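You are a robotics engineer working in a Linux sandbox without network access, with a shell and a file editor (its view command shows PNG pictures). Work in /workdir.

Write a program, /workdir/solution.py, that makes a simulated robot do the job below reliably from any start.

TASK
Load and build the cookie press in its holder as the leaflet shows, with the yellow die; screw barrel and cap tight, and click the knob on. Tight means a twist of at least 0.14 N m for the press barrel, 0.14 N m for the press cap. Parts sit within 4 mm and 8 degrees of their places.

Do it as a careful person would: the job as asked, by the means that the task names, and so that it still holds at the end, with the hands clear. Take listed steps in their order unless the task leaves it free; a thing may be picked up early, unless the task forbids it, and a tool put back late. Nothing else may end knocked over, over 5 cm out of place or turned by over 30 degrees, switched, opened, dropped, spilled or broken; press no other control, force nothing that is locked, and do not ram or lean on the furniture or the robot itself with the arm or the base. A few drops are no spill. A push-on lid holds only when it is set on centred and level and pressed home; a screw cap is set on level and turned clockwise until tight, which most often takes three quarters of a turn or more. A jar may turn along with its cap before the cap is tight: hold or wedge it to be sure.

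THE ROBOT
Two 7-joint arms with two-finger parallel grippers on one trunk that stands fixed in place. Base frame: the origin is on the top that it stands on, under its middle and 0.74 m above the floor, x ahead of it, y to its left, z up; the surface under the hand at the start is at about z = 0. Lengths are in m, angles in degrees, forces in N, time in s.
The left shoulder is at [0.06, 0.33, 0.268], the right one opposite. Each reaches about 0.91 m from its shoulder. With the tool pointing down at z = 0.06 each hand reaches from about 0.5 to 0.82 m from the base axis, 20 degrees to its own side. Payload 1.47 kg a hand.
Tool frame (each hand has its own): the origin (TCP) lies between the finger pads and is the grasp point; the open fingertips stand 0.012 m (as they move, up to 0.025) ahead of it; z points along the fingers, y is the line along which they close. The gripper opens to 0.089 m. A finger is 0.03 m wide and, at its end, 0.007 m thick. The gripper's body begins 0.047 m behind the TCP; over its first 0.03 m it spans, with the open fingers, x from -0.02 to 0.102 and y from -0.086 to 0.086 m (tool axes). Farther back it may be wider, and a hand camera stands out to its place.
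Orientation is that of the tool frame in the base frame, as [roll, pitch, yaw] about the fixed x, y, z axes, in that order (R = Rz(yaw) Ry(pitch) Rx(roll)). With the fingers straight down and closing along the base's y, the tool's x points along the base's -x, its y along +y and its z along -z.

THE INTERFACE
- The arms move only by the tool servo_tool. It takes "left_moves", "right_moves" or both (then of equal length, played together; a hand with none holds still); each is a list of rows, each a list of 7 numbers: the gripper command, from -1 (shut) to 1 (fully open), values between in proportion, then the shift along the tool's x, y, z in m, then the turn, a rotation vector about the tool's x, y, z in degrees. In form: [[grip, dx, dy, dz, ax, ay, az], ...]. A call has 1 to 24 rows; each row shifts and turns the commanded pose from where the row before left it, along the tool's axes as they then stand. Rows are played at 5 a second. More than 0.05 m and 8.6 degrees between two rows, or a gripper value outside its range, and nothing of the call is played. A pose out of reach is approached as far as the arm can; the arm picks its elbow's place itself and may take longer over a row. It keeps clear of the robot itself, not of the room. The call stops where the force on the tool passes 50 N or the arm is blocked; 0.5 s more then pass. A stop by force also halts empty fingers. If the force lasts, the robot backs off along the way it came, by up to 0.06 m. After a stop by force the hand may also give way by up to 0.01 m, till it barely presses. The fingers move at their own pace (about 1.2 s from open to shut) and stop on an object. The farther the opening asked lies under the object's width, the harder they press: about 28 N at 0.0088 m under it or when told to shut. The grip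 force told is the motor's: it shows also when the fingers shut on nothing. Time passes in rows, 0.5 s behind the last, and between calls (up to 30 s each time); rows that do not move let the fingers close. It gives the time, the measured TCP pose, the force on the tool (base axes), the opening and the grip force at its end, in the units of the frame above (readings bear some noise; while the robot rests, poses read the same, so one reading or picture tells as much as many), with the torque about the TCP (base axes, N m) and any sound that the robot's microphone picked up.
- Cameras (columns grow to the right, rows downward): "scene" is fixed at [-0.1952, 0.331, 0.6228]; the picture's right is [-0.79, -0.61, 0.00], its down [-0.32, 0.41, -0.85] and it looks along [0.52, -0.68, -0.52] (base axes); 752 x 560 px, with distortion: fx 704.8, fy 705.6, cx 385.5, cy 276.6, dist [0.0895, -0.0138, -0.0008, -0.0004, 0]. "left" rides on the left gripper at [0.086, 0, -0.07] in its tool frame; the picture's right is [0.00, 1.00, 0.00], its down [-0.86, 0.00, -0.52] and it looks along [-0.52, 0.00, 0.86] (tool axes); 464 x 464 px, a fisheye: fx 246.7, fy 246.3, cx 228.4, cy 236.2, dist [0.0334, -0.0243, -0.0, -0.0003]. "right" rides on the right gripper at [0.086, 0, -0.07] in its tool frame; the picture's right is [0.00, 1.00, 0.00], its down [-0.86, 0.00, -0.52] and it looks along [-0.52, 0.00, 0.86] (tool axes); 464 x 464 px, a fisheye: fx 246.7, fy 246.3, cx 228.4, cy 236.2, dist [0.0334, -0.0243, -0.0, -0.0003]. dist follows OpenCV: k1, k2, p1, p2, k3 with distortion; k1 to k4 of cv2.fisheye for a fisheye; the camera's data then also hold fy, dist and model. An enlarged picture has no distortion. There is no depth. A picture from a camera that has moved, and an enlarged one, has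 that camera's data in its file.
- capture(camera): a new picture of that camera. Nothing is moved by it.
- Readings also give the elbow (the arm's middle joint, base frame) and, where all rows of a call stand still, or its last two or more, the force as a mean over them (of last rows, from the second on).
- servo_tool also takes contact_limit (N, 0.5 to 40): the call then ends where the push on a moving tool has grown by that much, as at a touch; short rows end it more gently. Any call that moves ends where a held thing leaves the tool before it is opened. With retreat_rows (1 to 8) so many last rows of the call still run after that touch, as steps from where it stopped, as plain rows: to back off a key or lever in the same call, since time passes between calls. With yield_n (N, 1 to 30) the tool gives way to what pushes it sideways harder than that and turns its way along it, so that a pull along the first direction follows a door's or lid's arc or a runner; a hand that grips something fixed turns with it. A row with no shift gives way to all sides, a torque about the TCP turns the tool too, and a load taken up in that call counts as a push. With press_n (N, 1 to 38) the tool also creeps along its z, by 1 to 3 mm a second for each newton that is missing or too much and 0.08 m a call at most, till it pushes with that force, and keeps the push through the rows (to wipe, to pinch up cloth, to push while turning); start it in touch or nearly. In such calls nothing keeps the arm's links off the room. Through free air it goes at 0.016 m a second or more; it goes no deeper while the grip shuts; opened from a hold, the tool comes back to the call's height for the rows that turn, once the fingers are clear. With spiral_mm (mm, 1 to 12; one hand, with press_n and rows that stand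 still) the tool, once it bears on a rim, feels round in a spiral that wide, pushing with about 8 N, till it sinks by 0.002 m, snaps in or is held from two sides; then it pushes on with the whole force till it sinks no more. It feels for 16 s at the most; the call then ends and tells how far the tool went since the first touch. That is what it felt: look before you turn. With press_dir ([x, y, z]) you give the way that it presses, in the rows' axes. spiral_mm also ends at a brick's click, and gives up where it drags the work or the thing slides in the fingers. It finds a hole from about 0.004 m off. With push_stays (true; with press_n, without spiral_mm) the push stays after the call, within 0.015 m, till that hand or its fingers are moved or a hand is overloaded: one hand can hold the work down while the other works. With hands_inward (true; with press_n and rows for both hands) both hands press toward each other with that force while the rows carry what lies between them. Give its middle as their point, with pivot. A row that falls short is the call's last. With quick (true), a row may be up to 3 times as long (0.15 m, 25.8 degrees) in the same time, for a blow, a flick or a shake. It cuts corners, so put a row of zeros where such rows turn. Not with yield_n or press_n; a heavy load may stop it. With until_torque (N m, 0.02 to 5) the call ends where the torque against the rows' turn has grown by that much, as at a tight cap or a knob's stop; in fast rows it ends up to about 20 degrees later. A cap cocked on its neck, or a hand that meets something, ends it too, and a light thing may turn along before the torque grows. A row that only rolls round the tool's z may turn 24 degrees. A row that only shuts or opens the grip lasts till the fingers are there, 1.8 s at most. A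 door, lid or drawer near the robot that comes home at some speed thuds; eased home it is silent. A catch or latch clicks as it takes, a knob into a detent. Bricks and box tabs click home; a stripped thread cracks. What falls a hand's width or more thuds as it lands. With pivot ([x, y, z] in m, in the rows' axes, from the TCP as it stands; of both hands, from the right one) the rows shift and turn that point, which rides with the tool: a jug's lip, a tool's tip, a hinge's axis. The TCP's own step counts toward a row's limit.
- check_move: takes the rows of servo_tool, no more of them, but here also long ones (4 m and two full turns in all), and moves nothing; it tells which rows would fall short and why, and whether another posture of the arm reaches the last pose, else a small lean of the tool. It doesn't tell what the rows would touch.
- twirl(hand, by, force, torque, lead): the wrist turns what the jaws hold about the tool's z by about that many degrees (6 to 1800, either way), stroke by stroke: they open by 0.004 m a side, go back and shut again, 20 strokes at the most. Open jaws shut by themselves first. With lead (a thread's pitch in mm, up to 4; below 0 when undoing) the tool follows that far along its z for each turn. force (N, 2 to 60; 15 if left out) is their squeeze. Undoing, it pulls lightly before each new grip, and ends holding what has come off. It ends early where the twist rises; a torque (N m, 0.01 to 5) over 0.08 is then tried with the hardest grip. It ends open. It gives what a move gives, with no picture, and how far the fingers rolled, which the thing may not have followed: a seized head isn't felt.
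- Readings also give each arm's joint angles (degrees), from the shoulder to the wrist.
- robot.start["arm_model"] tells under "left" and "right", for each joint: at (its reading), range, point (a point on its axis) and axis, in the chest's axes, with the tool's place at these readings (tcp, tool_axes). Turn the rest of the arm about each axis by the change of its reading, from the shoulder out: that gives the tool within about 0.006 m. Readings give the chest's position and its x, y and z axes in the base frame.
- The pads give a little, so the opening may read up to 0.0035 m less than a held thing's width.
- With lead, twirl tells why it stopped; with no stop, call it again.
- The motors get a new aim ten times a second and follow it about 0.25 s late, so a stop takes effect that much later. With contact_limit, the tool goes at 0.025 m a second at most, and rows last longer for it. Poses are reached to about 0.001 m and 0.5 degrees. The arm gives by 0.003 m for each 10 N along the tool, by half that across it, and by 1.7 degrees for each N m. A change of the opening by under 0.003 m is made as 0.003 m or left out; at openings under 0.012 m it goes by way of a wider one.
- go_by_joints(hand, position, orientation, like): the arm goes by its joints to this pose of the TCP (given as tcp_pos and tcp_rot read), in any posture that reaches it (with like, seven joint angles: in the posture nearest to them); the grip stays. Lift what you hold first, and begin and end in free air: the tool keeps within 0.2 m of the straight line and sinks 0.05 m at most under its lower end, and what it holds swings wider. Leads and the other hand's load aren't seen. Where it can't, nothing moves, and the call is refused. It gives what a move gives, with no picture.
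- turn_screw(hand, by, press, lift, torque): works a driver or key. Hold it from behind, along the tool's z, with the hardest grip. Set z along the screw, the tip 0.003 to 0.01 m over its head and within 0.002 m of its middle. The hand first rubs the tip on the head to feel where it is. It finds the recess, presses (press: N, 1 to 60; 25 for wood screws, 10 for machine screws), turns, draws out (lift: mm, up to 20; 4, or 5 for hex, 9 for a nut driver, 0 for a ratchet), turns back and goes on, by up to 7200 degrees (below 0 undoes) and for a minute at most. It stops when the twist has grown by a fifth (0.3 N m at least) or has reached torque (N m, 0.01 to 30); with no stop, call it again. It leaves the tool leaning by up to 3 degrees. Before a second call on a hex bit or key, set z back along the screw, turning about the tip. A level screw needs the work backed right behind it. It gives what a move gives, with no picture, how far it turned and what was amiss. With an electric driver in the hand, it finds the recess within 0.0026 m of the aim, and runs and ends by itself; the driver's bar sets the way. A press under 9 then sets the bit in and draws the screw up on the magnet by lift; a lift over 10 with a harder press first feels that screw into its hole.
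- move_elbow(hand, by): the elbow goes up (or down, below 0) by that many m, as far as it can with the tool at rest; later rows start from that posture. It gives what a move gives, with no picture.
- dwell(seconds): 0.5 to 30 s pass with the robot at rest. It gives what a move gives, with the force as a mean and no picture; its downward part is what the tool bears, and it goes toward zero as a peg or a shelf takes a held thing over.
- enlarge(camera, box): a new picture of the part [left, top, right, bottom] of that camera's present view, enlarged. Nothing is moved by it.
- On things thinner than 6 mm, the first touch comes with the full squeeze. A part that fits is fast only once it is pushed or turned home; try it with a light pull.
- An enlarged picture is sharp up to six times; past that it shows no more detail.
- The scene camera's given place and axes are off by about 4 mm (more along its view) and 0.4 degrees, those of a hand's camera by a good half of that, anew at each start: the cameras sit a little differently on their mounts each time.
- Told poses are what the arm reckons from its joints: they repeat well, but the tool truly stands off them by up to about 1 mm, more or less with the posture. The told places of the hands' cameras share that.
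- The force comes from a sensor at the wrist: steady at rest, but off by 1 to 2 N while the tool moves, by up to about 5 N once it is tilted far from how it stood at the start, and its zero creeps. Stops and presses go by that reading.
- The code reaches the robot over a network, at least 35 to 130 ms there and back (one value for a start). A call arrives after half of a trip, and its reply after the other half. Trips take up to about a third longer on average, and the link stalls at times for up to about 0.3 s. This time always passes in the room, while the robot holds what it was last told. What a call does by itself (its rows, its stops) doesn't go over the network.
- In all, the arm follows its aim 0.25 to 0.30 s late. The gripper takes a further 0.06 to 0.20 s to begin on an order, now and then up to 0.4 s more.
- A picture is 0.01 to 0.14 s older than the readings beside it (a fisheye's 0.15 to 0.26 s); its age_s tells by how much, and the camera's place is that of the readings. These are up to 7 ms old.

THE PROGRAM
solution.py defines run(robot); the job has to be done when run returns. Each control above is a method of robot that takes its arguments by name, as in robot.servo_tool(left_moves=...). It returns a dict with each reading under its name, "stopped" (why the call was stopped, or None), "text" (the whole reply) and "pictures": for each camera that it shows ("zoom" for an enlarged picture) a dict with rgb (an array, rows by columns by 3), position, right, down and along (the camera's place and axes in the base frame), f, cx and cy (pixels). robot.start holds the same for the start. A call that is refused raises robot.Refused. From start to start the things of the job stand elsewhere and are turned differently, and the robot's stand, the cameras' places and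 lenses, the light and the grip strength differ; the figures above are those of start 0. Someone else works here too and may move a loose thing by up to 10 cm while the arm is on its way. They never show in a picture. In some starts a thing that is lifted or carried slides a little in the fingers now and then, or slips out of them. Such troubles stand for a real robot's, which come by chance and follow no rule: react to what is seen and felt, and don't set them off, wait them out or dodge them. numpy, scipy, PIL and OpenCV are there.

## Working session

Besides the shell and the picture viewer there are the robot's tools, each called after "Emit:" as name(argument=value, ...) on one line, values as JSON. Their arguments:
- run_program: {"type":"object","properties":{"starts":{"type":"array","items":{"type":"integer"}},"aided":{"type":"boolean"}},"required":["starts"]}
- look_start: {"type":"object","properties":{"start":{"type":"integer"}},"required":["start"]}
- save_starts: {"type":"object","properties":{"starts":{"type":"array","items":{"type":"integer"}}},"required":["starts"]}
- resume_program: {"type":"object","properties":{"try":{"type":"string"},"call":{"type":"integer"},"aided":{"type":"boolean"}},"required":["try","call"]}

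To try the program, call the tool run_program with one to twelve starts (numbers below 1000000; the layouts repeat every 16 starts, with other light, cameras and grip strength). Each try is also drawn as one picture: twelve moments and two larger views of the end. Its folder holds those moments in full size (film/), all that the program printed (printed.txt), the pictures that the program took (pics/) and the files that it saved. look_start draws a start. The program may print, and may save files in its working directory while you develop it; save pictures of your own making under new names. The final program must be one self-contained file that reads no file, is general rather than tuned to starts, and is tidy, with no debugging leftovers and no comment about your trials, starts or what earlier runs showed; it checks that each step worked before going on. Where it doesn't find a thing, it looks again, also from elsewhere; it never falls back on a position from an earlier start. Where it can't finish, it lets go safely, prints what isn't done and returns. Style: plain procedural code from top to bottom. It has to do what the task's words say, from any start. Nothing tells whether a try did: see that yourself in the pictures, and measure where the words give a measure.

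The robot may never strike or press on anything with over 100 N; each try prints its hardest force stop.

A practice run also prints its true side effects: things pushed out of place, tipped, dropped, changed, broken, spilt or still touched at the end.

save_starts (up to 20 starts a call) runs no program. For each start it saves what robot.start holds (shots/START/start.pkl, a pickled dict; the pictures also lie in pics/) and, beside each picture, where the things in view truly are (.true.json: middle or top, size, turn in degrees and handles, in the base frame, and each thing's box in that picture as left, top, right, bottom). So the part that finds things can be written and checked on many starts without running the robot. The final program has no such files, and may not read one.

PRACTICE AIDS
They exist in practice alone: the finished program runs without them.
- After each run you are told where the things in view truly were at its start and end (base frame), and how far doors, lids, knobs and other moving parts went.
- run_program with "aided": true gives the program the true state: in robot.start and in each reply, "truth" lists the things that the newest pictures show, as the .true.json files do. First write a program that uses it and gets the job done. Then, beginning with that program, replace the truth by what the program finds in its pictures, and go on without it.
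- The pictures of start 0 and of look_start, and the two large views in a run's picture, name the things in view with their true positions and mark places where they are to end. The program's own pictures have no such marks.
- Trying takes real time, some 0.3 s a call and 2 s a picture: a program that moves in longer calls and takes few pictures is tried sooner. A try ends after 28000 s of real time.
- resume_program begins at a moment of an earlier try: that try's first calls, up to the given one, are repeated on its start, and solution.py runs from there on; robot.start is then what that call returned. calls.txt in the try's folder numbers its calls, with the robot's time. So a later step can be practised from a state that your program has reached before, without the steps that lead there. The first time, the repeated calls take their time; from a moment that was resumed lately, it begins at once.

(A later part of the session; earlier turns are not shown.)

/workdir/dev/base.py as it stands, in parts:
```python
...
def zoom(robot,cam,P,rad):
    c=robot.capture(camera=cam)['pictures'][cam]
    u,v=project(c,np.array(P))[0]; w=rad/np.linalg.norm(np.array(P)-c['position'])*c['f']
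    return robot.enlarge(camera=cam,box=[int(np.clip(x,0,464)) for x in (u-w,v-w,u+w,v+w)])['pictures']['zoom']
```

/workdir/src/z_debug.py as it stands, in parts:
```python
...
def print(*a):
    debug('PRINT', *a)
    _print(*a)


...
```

Emit:
run_program(starts=[400,401,402,403,404,405,406,407,408,409,410,411])

```text
start 400: the program ran to its end; ended at 758 s after 496 calls; force stops 0; side effects: none; picture: runs/051_start400/film.png
truly, at the start (base frame, m): press ring middle [0.185, -0.293, 0.011], turned -126.0 degrees; press die middle [0.368, -0.064, 0.004], turned 123.0 degrees; cocoa dough middle [0.19, -0.15, 0.014], turned -85.0 degrees; vanilla dough middle [0.412, -0.24, 0.014], turned -43.0 degrees; press piston middle [0.399, -0.316, 0.035], turned -55.0 degrees; press barrel middle [0.457, 0.0, 0.022], turned 82.0 degrees; press cap middle [0.436, -0.16, 0.008], turned 4.0 degrees; press knob middle [0.142, -0.44, 0.012], turned -118.0 degrees; leaflet middle [0.625, -0.188, 0.133], turned -90.0 degrees; press die middle [0.343, 0.01, 0.004], turned -90.0 degrees; round mould cup middle [0.408, 0.145, 0.015], turned -90.0 degrees; press die middle [0.258, 0.01, 0.004], turned -90.0 degrees; hexagon mould cup middle [0.328, 0.145, 0.015], turned -106.0 degrees; mould button middle [0.438, 0.23, 0.008], turned -90.0 degrees; square mould cup middle [0.248, 0.153, 0.015], turned -98.0 degrees; mould button middle [0.243, 0.212, 0.008], turned -90.0 degrees
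truly, at the end (base frame, m): press ring middle [0.328, -0.19, 0.023], turned -33.0 degrees; press die middle [0.328, -0.19, 0.02], turned 135.0 degrees; cocoa dough middle [0.327, -0.191, 0.038], turned -73.0 degrees; vanilla dough middle [0.328, -0.191, 0.066], turned -61.0 degrees; press piston middle [0.327, -0.19, 0.115], turned -27.0 degrees; press barrel middle [0.328, -0.19, 0.069], turned 30.0 degrees; press cap middle [0.328, -0.19, 0.111], turned -17.0 degrees; press knob middle [0.327, -0.19, 0.152], turned -57.0 degrees; leaflet middle [0.622, 0.34, 0.133], turned -90.0 degrees; mould button middle [0.438, 0.23, 0.008], turned -90.0 degrees; mould spring middle [0.243, 0.33, 0.01], turned -90.0 degrees; mould button middle [0.243, 0.27, 0.008], turned -90.0 degrees; round mould cup middle [0.408, 0.145, 0.015], turned -90.0 degrees; hexagon mould cup middle [0.328, 0.145, 0.015], turned -106.0 degrees; mould button middle [0.243, 0.212, 0.008], turned -90.0 degrees; square stamp middle [0.408, 0.527, 0.032], turned -81.0 degrees
The press is built.

start 401: the program ran to its end; ended at 937 s after 609 calls; force stops 0; side effects: none; picture: runs/051_start401/film.png
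truly, at the start (base frame, m): press ring middle [0.216, -0.12, 0.011], turned -14.0 degrees; press die middle [0.305, -0.337, 0.004], turned -10.0 degrees; cocoa dough middle [0.418, -0.476, 0.014], turned 169.0 degrees; vanilla dough middle [0.229, -0.229, 0.014], turned 7.0 degrees; press piston middle [0.298, -0.492, 0.035], turned -47.0 degrees; press barrel middle [0.464, -0.188, 0.022], turned -6.0 degrees; press cap middle [0.386, -0.36, 0.008], turned 16.0 degrees; press knob middle [0.392, -0.094, 0.012], turned -23.0 degrees; leaflet middle [0.622, -0.19, 0.133], turned -90.0 degrees; press die middle [0.343, 0.01, 0.004], turned -90.0 degrees; round mould cup middle [0.408, 0.145, 0.015], turned -90.0 degrees; press die middle [0.258, 0.01, 0.004], turned -90.0 degrees; hexagon mould cup middle [0.328, 0.145, 0.015], turned -106.0 degrees; mould button middle [0.438, 0.23, 0.008], turned -90.0 degrees; square mould cup middle [0.248, 0.153, 0.015], turned -98.0 degrees; mould button middle [0.243, 0.212, 0.008], turned -90.0 degrees
truly, at the end (base frame, m): press ring middle [0.328, -0.19, 0.023], turned -31.0 degrees; press die middle [0.328, -0.19, 0.02], turned 25.0 degrees; cocoa dough middle [0.327, -0.19, 0.038], turned -130.0 degrees; vanilla dough middle [0.328, -0.188, 0.066], turned 21.0 degrees; press piston middle [0.328, -0.189, 0.115], turned -22.0 degrees; press barrel middle [0.328, -0.19, 0.069], turned 89.0 degrees; press cap middle [0.328, -0.19, 0.111], turned 60.0 degrees; press knob middle [0.328, -0.189, 0.152], turned -40.0 degrees; leaflet middle [0.622, 0.34, 0.133], turned -90.0 degrees; mould button middle [0.438, 0.23, 0.008], turned -90.0 degrees; mould spring middle [0.243, 0.33, 0.01], turned -90.0 degrees; mould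 button middle [0.243, 0.27, 0.008], turned -90.0 degrees; round mould cup middle [0.408, 0.145, 0.015], turned -90.0 degrees; hexagon mould cup middle [0.328, 0.145, 0.015], turned -106.0 degrees; mould button middle [0.243, 0.212, 0.008], turned -90.0 degrees; square stamp middle [0.408, 0.527, 0.032], turned -81.0 degrees
Missed the piston
Looking for the piston
The press is built.

start 402: the program ran to its end; ended at 809 s after 515 calls; force stops 0; side effects: none; picture: runs/051_start402/film.png
truly, at the start (base frame, m): press ring middle [0.16, -0.442, 0.011], turned -18.0 degrees; press die middle [0.283, -0.394, 0.004], turned 157.0 degrees; cocoa dough middle [0.43, -0.28, 0.014], turned -14.0 degrees; vanilla dough middle [0.359, -0.458, 0.014], turned 14.0 degrees; press piston middle [0.142, -0.259, 0.035], turned 35.0 degrees; press barrel middle [0.417, -0.182, 0.022], turned 83.0 degrees; press cap middle [0.389, -0.56, 0.008], turned 155.0 degrees; press knob middle [0.419, -0.378, 0.012], turned 19.0 degrees; round mould cup middle [0.408, 0.045, 0.015], turned -90.0 degrees; press die middle [0.343, -0.09, 0.004], turned -90.0 degrees; hexagon mould cup middle [0.328, 0.045, 0.015], turned -106.0 degrees; mould button middle [0.438, 0.13, 0.008], turned -90.0 degrees; press die middle [0.258, -0.09, 0.004], turned -90.0 degrees; square mould cup middle [0.248, 0.053, 0.015], turned -98.0 degrees; leaflet middle [0.614, -0.295, 0.133], turned -90.0 degrees; mould button middle [0.243, 0.112, 0.008], turned -90.0 degrees
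truly, at the end (base frame, m): press ring middle [0.328, -0.29, 0.023], turned 88.0 degrees; press die middle [0.328, -0.29, 0.02], turned 144.0 degrees; cocoa dough middle [0.328, -0.288, 0.038], turned -7.0 degrees; vanilla dough middle [0.327, -0.288, 0.066], turned 42.0 degrees; press piston middle [0.328, -0.289, 0.115], turned -12.0 degrees; press barrel middle [0.328, -0.29, 0.069], turned 98.0 degrees; press cap middle [0.328, -0.29, 0.111], turned 103.0 degrees; press knob middle [0.328, -0.289, 0.152], turned -86.0 degrees; square stamp middle [0.408, 0.427, 0.032], turned -81.0 degrees; round stamp middle [0.328, 0.435, 0.032], turned -90.0 degrees; leaflet middle [0.622, 0.24, 0.133], turned -90.0 degrees; hexagon stamp middle [0.248, 0.435, 0.032], turned -72.0 degrees; mould spring middle [0.243, 0.23, 0.01], turned -90.0 degrees; mould button middle [0.438, 0.13, 0.008], turned -90.0 degrees; mould button middle [0.243, 0.17, 0.008], turned -90.0 degrees; mould button middle [0.243, 0.112, 0.008], turned -90.0 degrees
The barrel's thread doesn't take; turning it end for end
The press is built.

start 403: the program ran to its end; ended at 819 s after 547 calls; force stops 0; side effects: none; picture: runs/051_start403/film.png
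truly, at the start (base frame, m): press ring middle [0.361, -0.457, 0.011], turned 60.0 degrees; press die middle [0.42, -0.227, 0.004], turned -25.0 degrees; cocoa dough middle [0.197, -0.366, 0.014], turned 43.0 degrees; vanilla dough middle [0.466, -0.484, 0.014], turned 154.0 degrees; press piston middle [0.274, -0.413, 0.035], turned 18.0 degrees; press barrel middle [0.44, -0.35, 0.022], turned -164.0 degrees; press cap middle [0.315, -0.176, 0.008], turned -60.0 degrees; press knob middle [0.134, -0.427, 0.012], turned -107.0 degrees; round mould cup middle [0.408, 0.045, 0.015], turned -90.0 degrees; press die middle [0.343, -0.09, 0.004], turned -90.0 degrees; hexagon mould cup middle [0.328, 0.045, 0.015], turned -106.0 degrees; leaflet middle [0.622, -0.29, 0.133], turned -90.0 degrees; mould button middle [0.438, 0.13, 0.008], turned -90.0 degrees; press die middle [0.258, -0.09, 0.004], turned -90.0 degrees; square mould cup middle [0.248, 0.053, 0.015], turned -98.0 degrees; mould button middle [0.243, 0.112, 0.008], turned -90.0 degrees
truly, at the end (base frame, m): press ring middle [0.328, -0.29, 0.023], turned 88.0 degrees; press die middle [0.328, -0.291, 0.02], turned -40.0 degrees; cocoa dough middle [0.33, -0.291, 0.038], turned -14.0 degrees; vanilla dough middle [0.33, -0.29, 0.066], turned -151.0 degrees; press piston middle [0.329, -0.29, 0.115], turned 50.0 degrees; press barrel middle [0.328, -0.29, 0.068], turned -41.0 degrees; press cap middle [0.328, -0.29, 0.11], turned -79.0 degrees; press knob middle [0.329, -0.29, 0.152], turned -63.0 degrees; square stamp middle [0.408, 0.427, 0.032], turned -81.0 degrees; round stamp middle [0.328, 0.435, 0.032], turned -90.0 degrees; leaflet middle [0.622, 0.24, 0.133], turned -90.0 degrees;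 hexagon stamp middle [0.248, 0.435, 0.032], turned -72.0 degrees; mould spring middle [0.243, 0.23, 0.01], turned -90.0 degrees; mould button middle [0.438, 0.13, 0.008], turned -90.0 degrees; mould button middle [0.243, 0.17, 0.008], turned -90.0 degrees; mould button middle [0.243, 0.112, 0.008], turned -90.0 degrees
The barrel's thread doesn't take; turning it end for end
The press is built.

start 404: the program ran to its end; ended at 903 s after 586 calls; force stops 0; side effects: none; picture: runs/051_start404/film.png
truly, at the start (base frame, m): press ring middle [0.206, -0.125, 0.011], turned -94.0 degrees; press die middle [0.295, -0.284, 0.004], turned 19.0 degrees; cocoa dough middle [0.419, -0.391, 0.014], turned 144.0 degrees; vanilla dough middle [0.316, -0.374, 0.014], turned -115.0 degrees; press piston middle [0.418, -0.159, 0.035], turned 175.0 degrees; press barrel middle [0.424, 0.078, 0.022], turned 172.0 degrees; press cap middle [0.09, -0.22, 0.008], turned 94.0 degrees; press knob middle [0.319, -0.066, 0.012], turned -6.0 degrees; leaflet middle [0.602, -0.214, 0.133], turned -86.0 degrees; press die middle [0.343, 0.01, 0.004], turned -90.0 degrees; round mould cup middle [0.408, 0.145, 0.015], turned -90.0 degrees; press die middle [0.258, 0.01, 0.004], turned -90.0 degrees; hexagon mould cup middle [0.328, 0.145, 0.015], turned -106.0 degrees; square mould cup middle [0.248, 0.153, 0.015], turned -98.0 degrees; mould button middle [0.438, 0.23, 0.008], turned -90.0 degrees; mould button middle [0.243, 0.212, 0.008], turned -90.0 degrees
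truly, at the end (base frame, m): press ring middle [0.328, -0.19, 0.023], turned -92.0 degrees; press die middle [0.328, -0.19, 0.02], turned 32.0 degrees; cocoa dough middle [0.328, -0.188, 0.038], turned -171.0 degrees; vanilla dough middle [0.327, -0.189, 0.066], turned -71.0 degrees; press piston middle [0.327, -0.19, 0.115], turned 175.0 degrees; press barrel middle [0.328, -0.19, 0.069], turned 117.0 degrees; press cap middle [0.328, -0.19, 0.111], turned -176.0 degrees; press knob middle [0.327, -0.19, 0.152], turned -21.0 degrees; leaflet middle [0.622, 0.34, 0.133], turned -90.0 degrees; mould button middle [0.438, 0.23, 0.008], turned -90.0 degrees; mould spring middle [0.243, 0.33, 0.01], turned -90.0 degrees; mould button middle [0.243, 0.27, 0.008], turned -90.0 degrees; round mould cup middle [0.408, 0.145, 0.015], turned -90.0 degrees; hexagon mould cup middle [0.328, 0.145, 0.015], turned -106.0 degrees; mould button middle [0.243, 0.212, 0.008], turned -90.0 degrees; square stamp middle [0.408, 0.527, 0.032], turned -81.0 degrees
Missed the ring
Looking for the ring
The barrel's thread doesn't take; turning it end for end
The press is built.

start 405: the program ran to its end; ended at 773 s after 515 calls; force stops 0; side effects: none; picture: runs/051_start405/film.png
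truly, at the start (base frame, m): press ring middle [0.189, -0.07, 0.011], turned -123.0 degrees; press die middle [0.181, -0.31, 0.004], turned 64.0 degrees; cocoa dough middle [0.458, -0.259, 0.014], turned 133.0 degrees; vanilla dough middle [0.279, -0.399, 0.014], turned -164.0 degrees; press piston middle [0.453, -0.331, 0.035], turned -34.0 degrees; press barrel middle [0.301, -0.072, 0.022], turned 72.0 degrees; press cap middle [0.358, -0.43, 0.008], turned -169.0 degrees; press knob middle [0.441, -0.038, 0.012], turned -160.0 degrees; leaflet middle [0.603, -0.192, 0.133], turned -90.0 degrees; press die middle [0.343, 0.01, 0.004], turned -90.0 degrees; round mould cup middle [0.408, 0.145, 0.015], turned -90.0 degrees; press die middle [0.258, 0.01, 0.004], turned -90.0 degrees; hexagon mould cup middle [0.328, 0.145, 0.015], turned -106.0 degrees; mould button middle [0.438, 0.23, 0.008], turned -90.0 degrees; square mould cup middle [0.248, 0.153, 0.015], turned -98.0 degrees; mould button middle [0.243, 0.212, 0.008], turned -90.0 degrees
truly, at the end (base frame, m): press ring middle [0.328, -0.19, 0.023], turned -91.0 degrees; press die middle [0.327, -0.19, 0.02], turned 35.0 degrees; cocoa dough middle [0.327, -0.188, 0.038], turned 98.0 degrees; vanilla dough middle [0.329, -0.19, 0.066], turned -122.0 degrees; press piston middle [0.328, -0.189, 0.115], turned -20.0 degrees; press barrel middle [0.328, -0.19, 0.069], turned 78.0 degrees; press cap middle [0.328, -0.19, 0.111], turned -120.0 degrees; press knob middle [0.328, -0.189, 0.152], turned 153.0 degrees; leaflet middle [0.622, 0.34, 0.133], turned -90.0 degrees; mould button middle [0.438, 0.23, 0.008], turned -90.0 degrees; mould button middle [0.243, 0.27, 0.008], turned -90.0 degrees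; round mould cup middle [0.408, 0.145, 0.015], turned -90.0 degrees; hexagon mould cup middle [0.328, 0.145, 0.015], turned -106.0 degrees; mould button middle [0.243, 0.212, 0.008], turned -90.0 degrees; square stamp middle [0.408, 0.527, 0.032], turned -81.0 degrees; round stamp middle [0.328, 0.535, 0.032], turned -90.0 degrees
Missed the ring
Looking for the ring
The press is built.

start 406: the program ran to its end; ended at 997 s after 672 calls; force stops 0; side effects: none; picture: runs/051_start406/film.png
truly, at the start (base frame, m): press ring middle [0.376, 0.081, 0.011], turned -56.0 degrees; press die middle [0.246, -0.017, 0.004], turned 32.0 degrees; cocoa dough middle [0.141, -0.128, 0.014], turned 84.0 degrees; vanilla dough middle [0.275, -0.44, 0.014], turned -123.0 degrees; press piston middle [0.357, -0.309, 0.035], turned 135.0 degrees; press barrel middle [0.393, -0.225, 0.022], turned -149.0 degrees; press cap middle [0.405, -0.127, 0.008], turned 128.0 degrees; press knob middle [0.337, 0.0, 0.012], turned 51.0 degrees; leaflet middle [0.572, -0.14, 0.133], turned -90.0 degrees; press die middle [0.293, 0.06, 0.004], turned -90.0 degrees; round mould cup middle [0.358, 0.195, 0.015], turned -90.0 degrees; hexagon mould cup middle [0.278, 0.195, 0.015], turned -106.0 degrees; press die middle [0.208, 0.06, 0.004], turned -90.0 degrees; mould button middle [0.388, 0.28, 0.008], turned -90.0 degrees; square mould cup middle [0.198, 0.203, 0.015], turned -98.0 degrees; leaflet middle [0.572, 0.39, 0.133], turned -90.0 degrees
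truly, at the end (base frame, m): press ring middle [0.279, -0.14, 0.023], turned -91.0 degrees; press die middle [0.279, -0.14, 0.02], turned -12.0 degrees; cocoa dough middle [0.278, -0.138, 0.038], turned 116.0 degrees; vanilla dough middle [0.278, -0.139, 0.066], turned 100.0 degrees; press piston middle [0.279, -0.139, 0.115], turned 151.0 degrees; press barrel middle [0.279, -0.14, 0.069], turned -152.0 degrees; press cap middle [0.279, -0.14, 0.111], turned 116.0 degrees; press knob middle [0.279, -0.139, 0.152], turned 6.0 degrees; leaflet middle [0.572, 0.39, 0.133], turned -90.0 degrees; mould button middle [0.388, 0.28, 0.008], turned -90.0 degrees; round mould cup middle [0.358, 0.195, 0.015], turned -90.0 degrees; hexagon mould cup middle [0.278, 0.195, 0.015], turned -106.0 degrees; mould button middle [0.193, 0.32, 0.008], turned -90.0 degrees; mould spring middle [0.193, 0.38, 0.01], turned -90.0 degrees; mould button middle [0.193, 0.262, 0.008], turned -90.0 degrees; square mould cup middle [0.198, 0.203, 0.015], turned -98.0 degrees
The barrel's thread doesn't take; turning it end for end
Missed the barrel
Looking for the barrel
Drawing the barrel into the open
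Looking for the barrel
The barrel's thread doesn't take; turning it end for end
The press is built.

start 407: the program ran to its end; ended at 830 s after 559 calls; force stops 0; side effects: none; picture: runs/051_start407/film.png
truly, at the start (base frame, m): press ring middle [0.113, -0.016, 0.011], turned 45.0 degrees; press die middle [0.11, -0.196, 0.004], turned 34.0 degrees; cocoa dough middle [0.473, -0.043, 0.014], turned 165.0 degrees; vanilla dough middle [0.388, -0.301, 0.014], turned 178.0 degrees; press piston middle [0.362, -0.363, 0.035], turned -39.0 degrees; press barrel middle [0.246, -0.18, 0.022], turned 62.0 degrees; press cap middle [0.28, -0.353, 0.008], turned -155.0 degrees; press knob middle [0.208, -0.363, 0.012], turned -77.0 degrees; press die middle [0.343, 0.01, 0.004], turned -90.0 degrees; press die middle [0.258, 0.01, 0.004], turned -90.0 degrees; leaflet middle [0.621, -0.164, 0.133], turned -90.0 degrees; round mould cup middle [0.408, 0.145, 0.015], turned -90.0 degrees; hexagon mould cup middle [0.328, 0.145, 0.015], turned -106.0 degrees; square mould cup middle [0.248, 0.153, 0.015], turned -98.0 degrees; mould button middle [0.438, 0.23, 0.008], turned -90.0 degrees; mould button middle [0.243, 0.212, 0.008], turned -90.0 degrees
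truly, at the end (base frame, m): press ring middle [0.329, -0.19, 0.023], turned -30.0 degrees; cocoa dough middle [0.329, -0.19, 0.038], turned 155.0 degrees; vanilla dough middle [0.329, -0.191, 0.066], turned -147.0 degrees; press piston middle [0.329, -0.189, 0.115], turned 20.0 degrees; press barrel middle [0.329, -0.19, 0.069], turned 80.0 degrees; press cap middle [0.329, -0.19, 0.111], turned -108.0 degrees; press knob middle [0.329, -0.189, 0.152], turned 89.0 degrees; leaflet middle [0.622, 0.34, 0.133], turned -90.0 degrees; mould button middle [0.438, 0.23, 0.008], turned -90.0 degrees; mould spring middle [0.243, 0.33, 0.01], turned -90.0 degrees; mould button middle [0.243, 0.27, 0.008], turned -90.0 degrees; round mould cup middle [0.408, 0.145, 0.015], turned -90.0 degrees; hexagon mould cup middle [0.328, 0.145, 0.015], turned -106.0 degrees; mould button middle [0.243, 0.212, 0.008], turned -90.0 degrees; square stamp middle [0.408, 0.527, 0.032], turned -81.0 degrees; round stamp middle [0.328, 0.535, 0.032], turned -90.0 degrees
The vanilla has slipped out
Looking for the vanilla
The press is built.

start 408: the program ran to its end; ended at 904 s after 604 calls; force stops 0; side effects: none; picture: runs/051_start408/film.png
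truly, at the start (base frame, m): press ring middle [0.135, -0.089, 0.011], turned 139.0 degrees; press die middle [0.331, -0.189, 0.004], turned -52.0 degrees; cocoa dough middle [0.366, -0.119, 0.014], turned 126.0 degrees; vanilla dough middle [0.247, -0.048, 0.014], turned 165.0 degrees; press piston middle [0.212, -0.297, 0.035], turned -79.0 degrees; press barrel middle [0.34, 0.064, 0.022], turned 100.0 degrees; press cap middle [0.029, -0.125, 0.008], turned 84.0 degrees; press knob middle [0.285, -0.489, 0.012], turned 4.0 degrees; leaflet middle [0.524, -0.185, 0.133], turned -90.0 degrees; press die middle [0.243, 0.01, 0.004], turned -90.0 degrees; round mould cup middle [0.308, 0.145, 0.015], turned -90.0 degrees; press die middle [0.158, 0.01, 0.004], turned -90.0 degrees; hexagon mould cup middle [0.228, 0.145, 0.015], turned -106.0 degrees; mould button middle [0.338, 0.23, 0.008], turned -90.0 degrees
truly, at the end (base frame, m): press ring middle [0.228, -0.19, 0.023], turned 28.0 degrees; press die middle [0.228, -0.19, 0.02], turned -57.0 degrees; cocoa dough middle [0.229, -0.191, 0.038], turned 111.0 degrees; vanilla dough middle [0.227, -0.191, 0.066], turned -153.0 degrees; press piston middle [0.228, -0.189, 0.115], turned -63.0 degrees; press barrel middle [0.228, -0.19, 0.069], turned -77.0 degrees; press cap middle [0.228, -0.19, 0.111], turned 175.0 degrees; press knob middle [0.228, -0.189, 0.152], turned 34.0 degrees; leaflet middle [0.522, 0.34, 0.133], turned -90.0 degrees; mould button middle [0.338, 0.23, 0.008], turned -90.0 degrees; round mould cup middle [0.308, 0.145, 0.015], turned -90.0 degrees; square stamp middle [0.308, 0.527, 0.032], turned -81.0 degrees; hexagon mould cup middle [0.228, 0.145, 0.015], turned -106.0 degrees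; mould spring middle [0.143, 0.33, 0.01], turned -90.0 degrees; mould button middle [0.143, 0.27, 0.008], turned -90.0 degrees; round stamp middle [0.228, 0.535, 0.032], turned -90.0 degrees
Missed the ring
Looking for the ring
The barrel's thread doesn't take; turning it end for end
The press is built.

start 409: the program ran to its end; ended at 794 s after 558 calls; force stops 0; side effects: none; picture: runs/051_start409/film.png
truly, at the start (base frame, m): press ring middle [0.434, 0.063, 0.011], turned -131.0 degrees; press die middle [0.411, -0.203, 0.004], turned 7.0 degrees; cocoa dough middle [0.443, -0.288, 0.014], turned 126.0 degrees; vanilla dough middle [0.242, -0.164, 0.014], turned 93.0 degrees; press piston middle [0.295, -0.368, 0.035], turned -111.0 degrees; press barrel middle [0.433, -0.04, 0.044], turned -90.0 degrees; press cap middle [0.255, -0.092, 0.008], turned -177.0 degrees; press knob middle [0.339, -0.298, 0.012], turned -153.0 degrees; leaflet middle [0.603, -0.125, 0.133], turned -94.0 degrees; press die middle [0.343, 0.01, 0.004], turned -90.0 degrees; round mould cup middle [0.408, 0.145, 0.015], turned -90.0 degrees; hexagon mould cup middle [0.328, 0.145, 0.015], turned -106.0 degrees; press die middle [0.258, 0.01, 0.004], turned -90.0 degrees; mould button middle [0.438, 0.23, 0.008], turned -90.0 degrees; square mould cup middle [0.248, 0.153, 0.015], turned -98.0 degrees; mould button middle [0.243, 0.212, 0.008], turned -90.0 degrees
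truly, at the end (base frame, m): press ring middle [0.329, -0.19, 0.023], turned 89.0 degrees; press die middle [0.329, -0.19, 0.02], turned 93.0 degrees; cocoa dough middle [0.33, -0.19, 0.038], turned 163.0 degrees; vanilla dough middle [0.327, -0.189, 0.066], turned 156.0 degrees; press piston middle [0.329, -0.189, 0.115], turned -80.0 degrees; press barrel middle [0.329, -0.19, 0.069], turned -118.0 degrees; press cap middle [0.329, -0.19, 0.111], turned 159.0 degrees; press knob middle [0.329, -0.189, 0.152], turned 147.0 degrees; leaflet middle [0.622, 0.34, 0.133], turned -90.0 degrees; mould button middle [0.438, 0.23, 0.008], turned -90.0 degrees; mould spring middle [0.243, 0.33, 0.01], turned -90.0 degrees; mould button middle [0.243, 0.27, 0.008], turned -90.0 degrees; round mould cup middle [0.408, 0.145, 0.015], turned -90.0 degrees; hexagon mould cup middle [0.328, 0.145, 0.015], turned -106.0 degrees; mould button middle [0.243, 0.212, 0.008], turned -90.0 degrees; square stamp middle [0.408, 0.527, 0.032], turned -81.0 degrees
The ring has slipped out
Looking for the ring
Looking for the ring
Looking for the ring
Missed the cocoa
Looking for the cocoa
The press is built.

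start 410: the program ran to its end; ended at 839 s after 536 calls; force stops 0; side effects: none; picture: runs/051_start410/film.png
truly, at the start (base frame, m): press ring middle [0.145, -0.05, 0.011], turned -62.0 degrees; press die middle [0.063, -0.176, 0.004], turned -164.0 degrees; cocoa dough middle [0.081, 0.084, 0.014], turned 72.0 degrees; vanilla dough middle [0.367, -0.186, 0.014], turned -169.0 degrees; press piston middle [0.358, -0.273, 0.035], turned -68.0 degrees; press barrel middle [0.341, 0.042, 0.022], turned -24.0 degrees; press cap middle [0.31, -0.413, 0.008], turned -80.0 degrees; press knob middle [0.265, -0.231, 0.012], turned 99.0 degrees; leaflet middle [0.525, -0.162, 0.133], turned -90.0 degrees; press die middle [0.243, 0.06, 0.004], turned -90.0 degrees; round mould cup middle [0.308, 0.195, 0.015], turned -90.0 degrees; press die middle [0.158, 0.06, 0.004], turned -90.0 degrees; hexagon mould cup middle [0.228, 0.195, 0.015], turned -106.0 degrees; mould button middle [0.338, 0.28, 0.008], turned -90.0 degrees; square mould cup middle [0.148, 0.203, 0.015], turned -98.0 degrees
truly, at the end (base frame, m): press ring middle [0.228, -0.14, 0.023], turned -92.0 degrees; press die middle [0.227, -0.139, 0.02], turned -12.0 degrees; cocoa dough middle [0.228, -0.14, 0.038], turned -142.0 degrees; vanilla dough middle [0.23, -0.14, 0.066], turned 173.0 degrees; press piston middle [0.228, -0.139, 0.115], turned -68.0 degrees; press barrel middle [0.228, -0.14, 0.068], turned -85.0 degrees; press cap middle [0.228, -0.14, 0.11], turned -50.0 degrees; press knob middle [0.228, -0.139, 0.152], turned 99.0 degrees; leaflet middle [0.522, 0.39, 0.133], turned -90.0 degrees; mould button middle [0.338, 0.28, 0.008], turned -90.0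 degrees; round mould cup middle [0.308, 0.195, 0.015], turned -90.0 degrees; hexagon mould cup middle [0.228, 0.195, 0.015], turned -106.0 degrees; mould button middle [0.143, 0.32, 0.008], turned -90.0 degrees; mould spring middle [0.143, 0.38, 0.01], turned -90.0 degrees; mould button middle [0.143, 0.262, 0.008], turned -90.0 degrees; square stamp middle [0.308, 0.577, 0.032], turned -81.0 degrees
Missed the vanilla
Looking for the vanilla
The press is built.

start 411: the program ran to its end; ended at 1044 s after 648 calls; force stops 1, the hardest at 50 N; side effects: none; picture: runs/051_start411/film.png
truly, at the start (base frame, m): press ring middle [0.173, -0.149, 0.011], turned 8.0 degrees; press die middle [0.264, -0.085, 0.004], turned 157.0 degrees; cocoa dough middle [0.392, -0.148, 0.014], turned -108.0 degrees; vanilla dough middle [0.189, -0.282, 0.014], turned 43.0 degrees; press piston middle [0.273, -0.374, 0.035], turned 162.0 degrees; press barrel middle [0.387, 0.01, 0.022], turned 158.0 degrees; press cap middle [0.417, -0.273, 0.008], turned -145.0 degrees; press knob middle [0.188, -0.356, 0.012], turned -51.0 degrees; leaflet middle [0.576, -0.161, 0.133], turned -90.0 degrees; press die middle [0.293, 0.01, 0.004], turned -90.0 degrees; round mould cup middle [0.358, 0.145, 0.015], turned -90.0 degrees; press die middle [0.208, 0.01, 0.004], turned -90.0 degrees; hexagon mould cup middle [0.278, 0.145, 0.015], turned -106.0 degrees; square mould cup middle [0.198, 0.153, 0.015], turned -98.0 degrees; mould button middle [0.388, 0.23, 0.008], turned -90.0 degrees; mould button middle [0.193, 0.212, 0.008], turned -90.0 degrees
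truly, at the end (base frame, m): press ring middle [0.278, -0.19, 0.023], turned -32.0 degrees; press die middle [0.279, -0.189, 0.02], turned 159.0 degrees; cocoa dough middle [0.277, -0.189, 0.038], turned -123.0 degrees; vanilla dough middle [0.279, -0.189, 0.066], turned -15.0 degrees; press piston middle [0.278, -0.189, 0.115], turned -170.0 degrees; press barrel middle [0.278, -0.19, 0.068], turned -39.0 degrees; press cap middle [0.278, -0.19, 0.11], turned -147.0 degrees; press knob middle [0.278, -0.189, 0.152], turned -16.0 degrees; leaflet middle [0.572, 0.34, 0.133], turned -90.0 degrees; mould button middle [0.388, 0.23, 0.008], turned -90.0 degrees; round mould cup middle [0.358, 0.145, 0.015], turned -90.0 degrees; mould spring middle [0.193, 0.33, 0.01], turned -90.0 degrees; square stamp middle [0.358, 0.527, 0.032], turned -81.0 degrees; mould button middle [0.193, 0.27, 0.008], turned -90.0 degrees; hexagon mould cup middle [0.278, 0.145, 0.015], turned -106.0 degrees; round stamp middle [0.278, 0.535, 0.032], turned -90.0 degrees
The die has slipped out
Looking for the die
Looking for the die
Looking for the die
The barrel's thread doesn't take; turning it end for end
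The knob has slipped out
Looking for the knob
The press is built.
```

```bash
cd /workdir; cmp solution.py dev/final_051.py && echo same; ls runs/051_start411; grep -n -i -v " s \(servo_tool\|go_by_joints\|capture\|enlarge\|dwell\)$" runs/051_start411/calls.txt | head -20; cat runs/051_start411/printed.txt; python3 - <<'E'
import cv2, numpy as np
t=[]
for s in range(400,412):
    im=cv2.imread(f'/workdir/runs/051_start{s}/film.png')
    c=im[600:1000,50:590].copy()
    cv2.putText(c,str(s),(8,30),0,1,(0,0,255),2)
    t.append(c)
cv2.imwrite('/tmp/m.png',np.vstack([np.hstack(t[i:i+3]) for i in range(0,12,3)]))
E
```

```text
same
calls.txt
film
film.png
pics
printed.txt
solution.py
The die has slipped out
Looking for the die
Looking for the die
Looking for the die
The barrel's thread doesn't take; turning it end for end
The knob has slipped out
Looking for the knob
The press is built.
```

View /tmp/m.png

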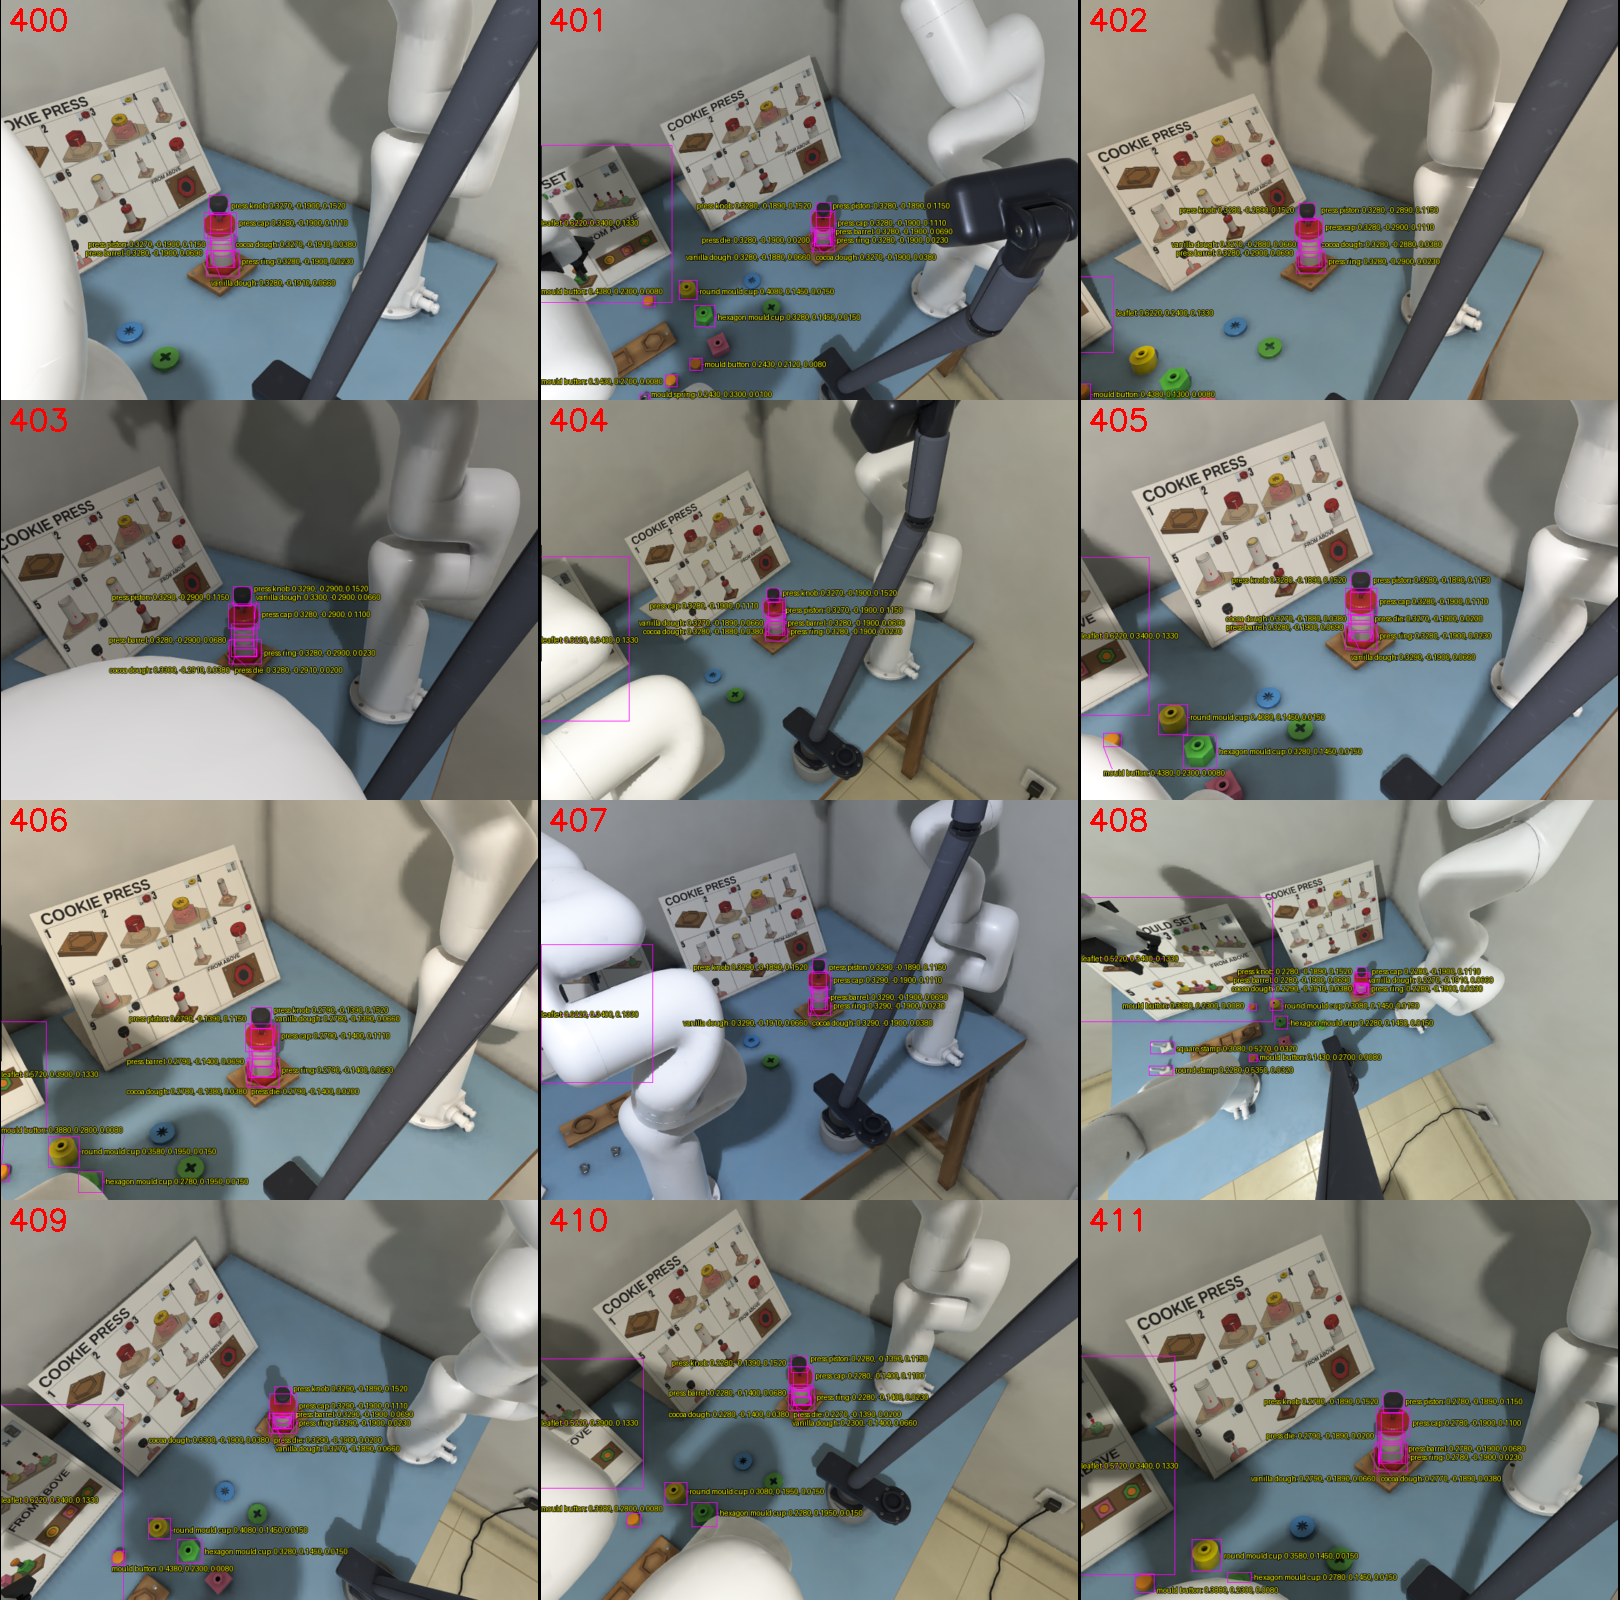

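View /workdir/runs/051_start411/film.png

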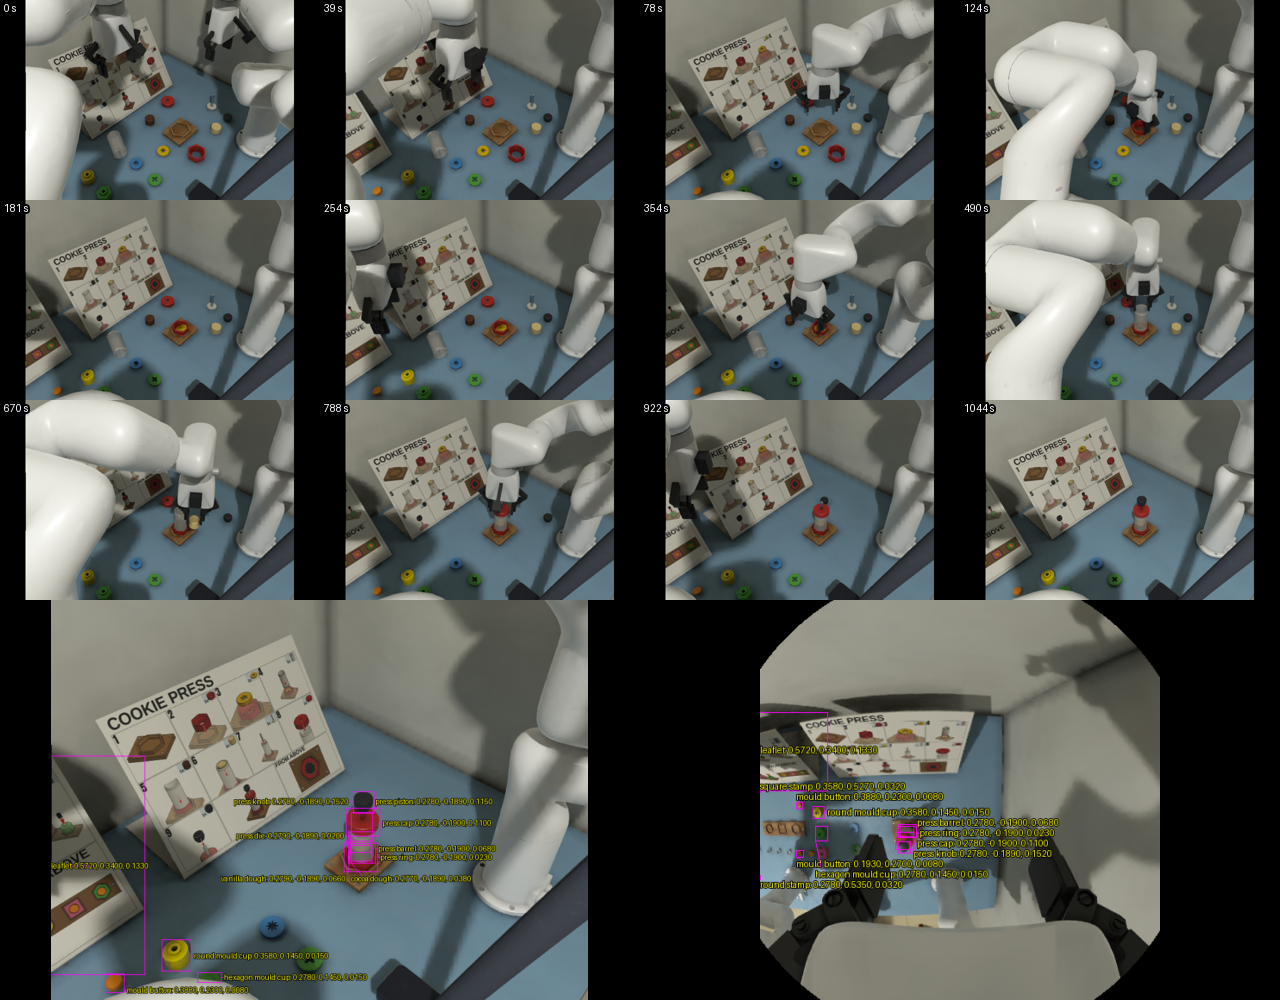

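```bash
cd /workdir; python3 - <<'E'
import cv2, numpy as np, glob
r='/workdir/runs/051_start411/'
t=[]
for f in ['04_181s','10_922s','11_1044s']:
    im=cv2.imread(r+'film/'+f+'.png'); print(im.shape)
    t.append(cv2.resize(im[220:420,330:530],(400,400),interpolation=cv2.INTER_CUBIC))
z=sorted(glob.glob(r+'pics/*zoom.png'),key=lambda f:int(f.split('/')[-1].split('_')[0])); print([f.split('/')[-1] for f in z])
t+= [cv2.resize(cv2.imread(f),(400,400)) for f in z[-3:]]
z=sorted(glob.glob('/workdir/runs/051_start407/pics/*zoom.png'),key=lambda f:int(f.split('/')[-1].split('_')[0])); print([f.split('/')[-1] for f in z])
t+= [cv2.resize(cv2.imread(f),(400,400)) for f in z[10:13]]
cv2.imwrite('/tmp/m.png',np.vstack([np.hstack(t[i:i+3]) for i in range(0,9,3)]))
E
awk '{print $1,$2,$4}' runs/051_start411/calls.txt | awk '$1>=520' | tr '\n' ';' | sed 's/servo_tool/s/g; s/go_by_joints/g/g' | cut -c1-2500
```

```text
(400, 640, 3)
(400, 640, 3)
(400, 640, 3)
['038_zoom.png', '041_zoom.png', '043_zoom.png', '046_zoom.png', '056_zoom.png', '058_zoom.png', '061_zoom.png', '063_zoom.png', '075_zoom.png', '107_zoom.png', '111_zoom.png', '253_zoom.png', '258_zoom.png', '303_zoom.png', '395_zoom.png', '421_zoom.png', '425_zoom.png', '445_zoom.png', '465_zoom.png', '474_zoom.png', '498_zoom.png', '501_zoom.png', '574_zoom.png', '578_zoom.png', '654_zoom.png', '700_zoom.png']
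['037_zoom.png', '040_zoom.png', '042_zoom.png', '045_zoom.png', '054_zoom.png', '056_zoom.png', '059_zoom.png', '061_zoom.png', '066_zoom.png', '095_zoom.png', '128_zoom.png', '139_zoom.png', '172_zoom.png', '175_zoom.png', '200_zoom.png', '273_zoom.png', '302_zoom.png', '311_zoom.png', '366_zoom.png', '392_zoom.png', '397_zoom.png', '417_zoom.png', '421_zoom.png', '495_zoom.png', '499_zoom.png', '551_zoom.png', '609_zoom.png']
520 846.0 g;521 848.0 g;522 848.1 enlarge;523 853.4 g;524 855.7 g;525 856.6 s;526 856.7 enlarge;527 858.2 s;528 859.1 s;529 860.0 s;530 860.8 s;531 861.7 s;532 866.5 s;533 867.4 s;534 868.2 s;535 869.3 s;536 870.1 s;537 871.6 s;538 873.3 s;539 874.9 g;540 876.0 g;541 877.9 g;542 879.3 s;543 879.9 s;544 881.6 s;545 884.0 s;546 885.5 s;547 889.0 g;548 889.1 capture;549 891.2 g;550 891.3 capture;551 893.9 g;552 894.0 capture;553 896.6 g;554 896.8 capture;555 899.1 g;556 900.6 g;557 901.9 g;558 903.4 g;559 904.8 g;560 906.5 s;561 908.4 g;562 910.5 g;563 910.6 capture;564 913.0 g;565 913.1 capture;566 915.7 g;567 915.8 capture;568 918.5 g;569 918.6 capture;570 922.1 g;571 924.5 g;572 926.1 s;573 928.0 s;574 930.8 g;575 932.2 g;576 933.6 g;577 935.3 g;578 936.9 g;579 938.7 g;580 940.6 g;581 942.4 g;582 943.6 s;583 944.5 s;584 945.3 s;585 946.2 s;586 950.1 s;587 951.5 s;588 953.5 s;589 954.4 s;590 957.6 s;591 958.5 s;592 959.3 s;593 960.2 s;594 961.0 s;595 962.5 s;596 963.7 s;597 965.8 s;598 967.3 g;599 969.2 s;600 969.3 enlarge;601 971.0 s;602 971.9 s;603 972.8 s;604 973.6 s;605 974.5 s;606 979.3 s;607 980.2 s;608 981.0 s;609 981.9 s;610 982.7 s;611 984.2 s;612 985.8 s;613 986.9 g;614 988.1 g;615 989.1 g;616 990.0 s;617 990.9 s;618 991.8 s;619 992.6 s;620 993.5 s;621 998.2 s;622 999.5 s;623 1000.5 s;624 1002.2 s;625 1003.0 s;626 1006.1 s;627 1008.4 s;628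 1010.6 s;629 1012.5 s;630 1014.2 s;631 1015.8 s;632 1017.3 s;633 1018.8 s;634 1022.2 s;635 1025.3 s;636 1026.6 s;637 1027.8 s;638 1029.7 g;639 1031.5 g;640 1033.4 g;641 1034.9 s;642 1036.0 g;643 1037.2 g;644 1037.3 enlarge;645 1039.2 g;646 1040.8 g;647 1042.4 g;648 1044.2 g;
```

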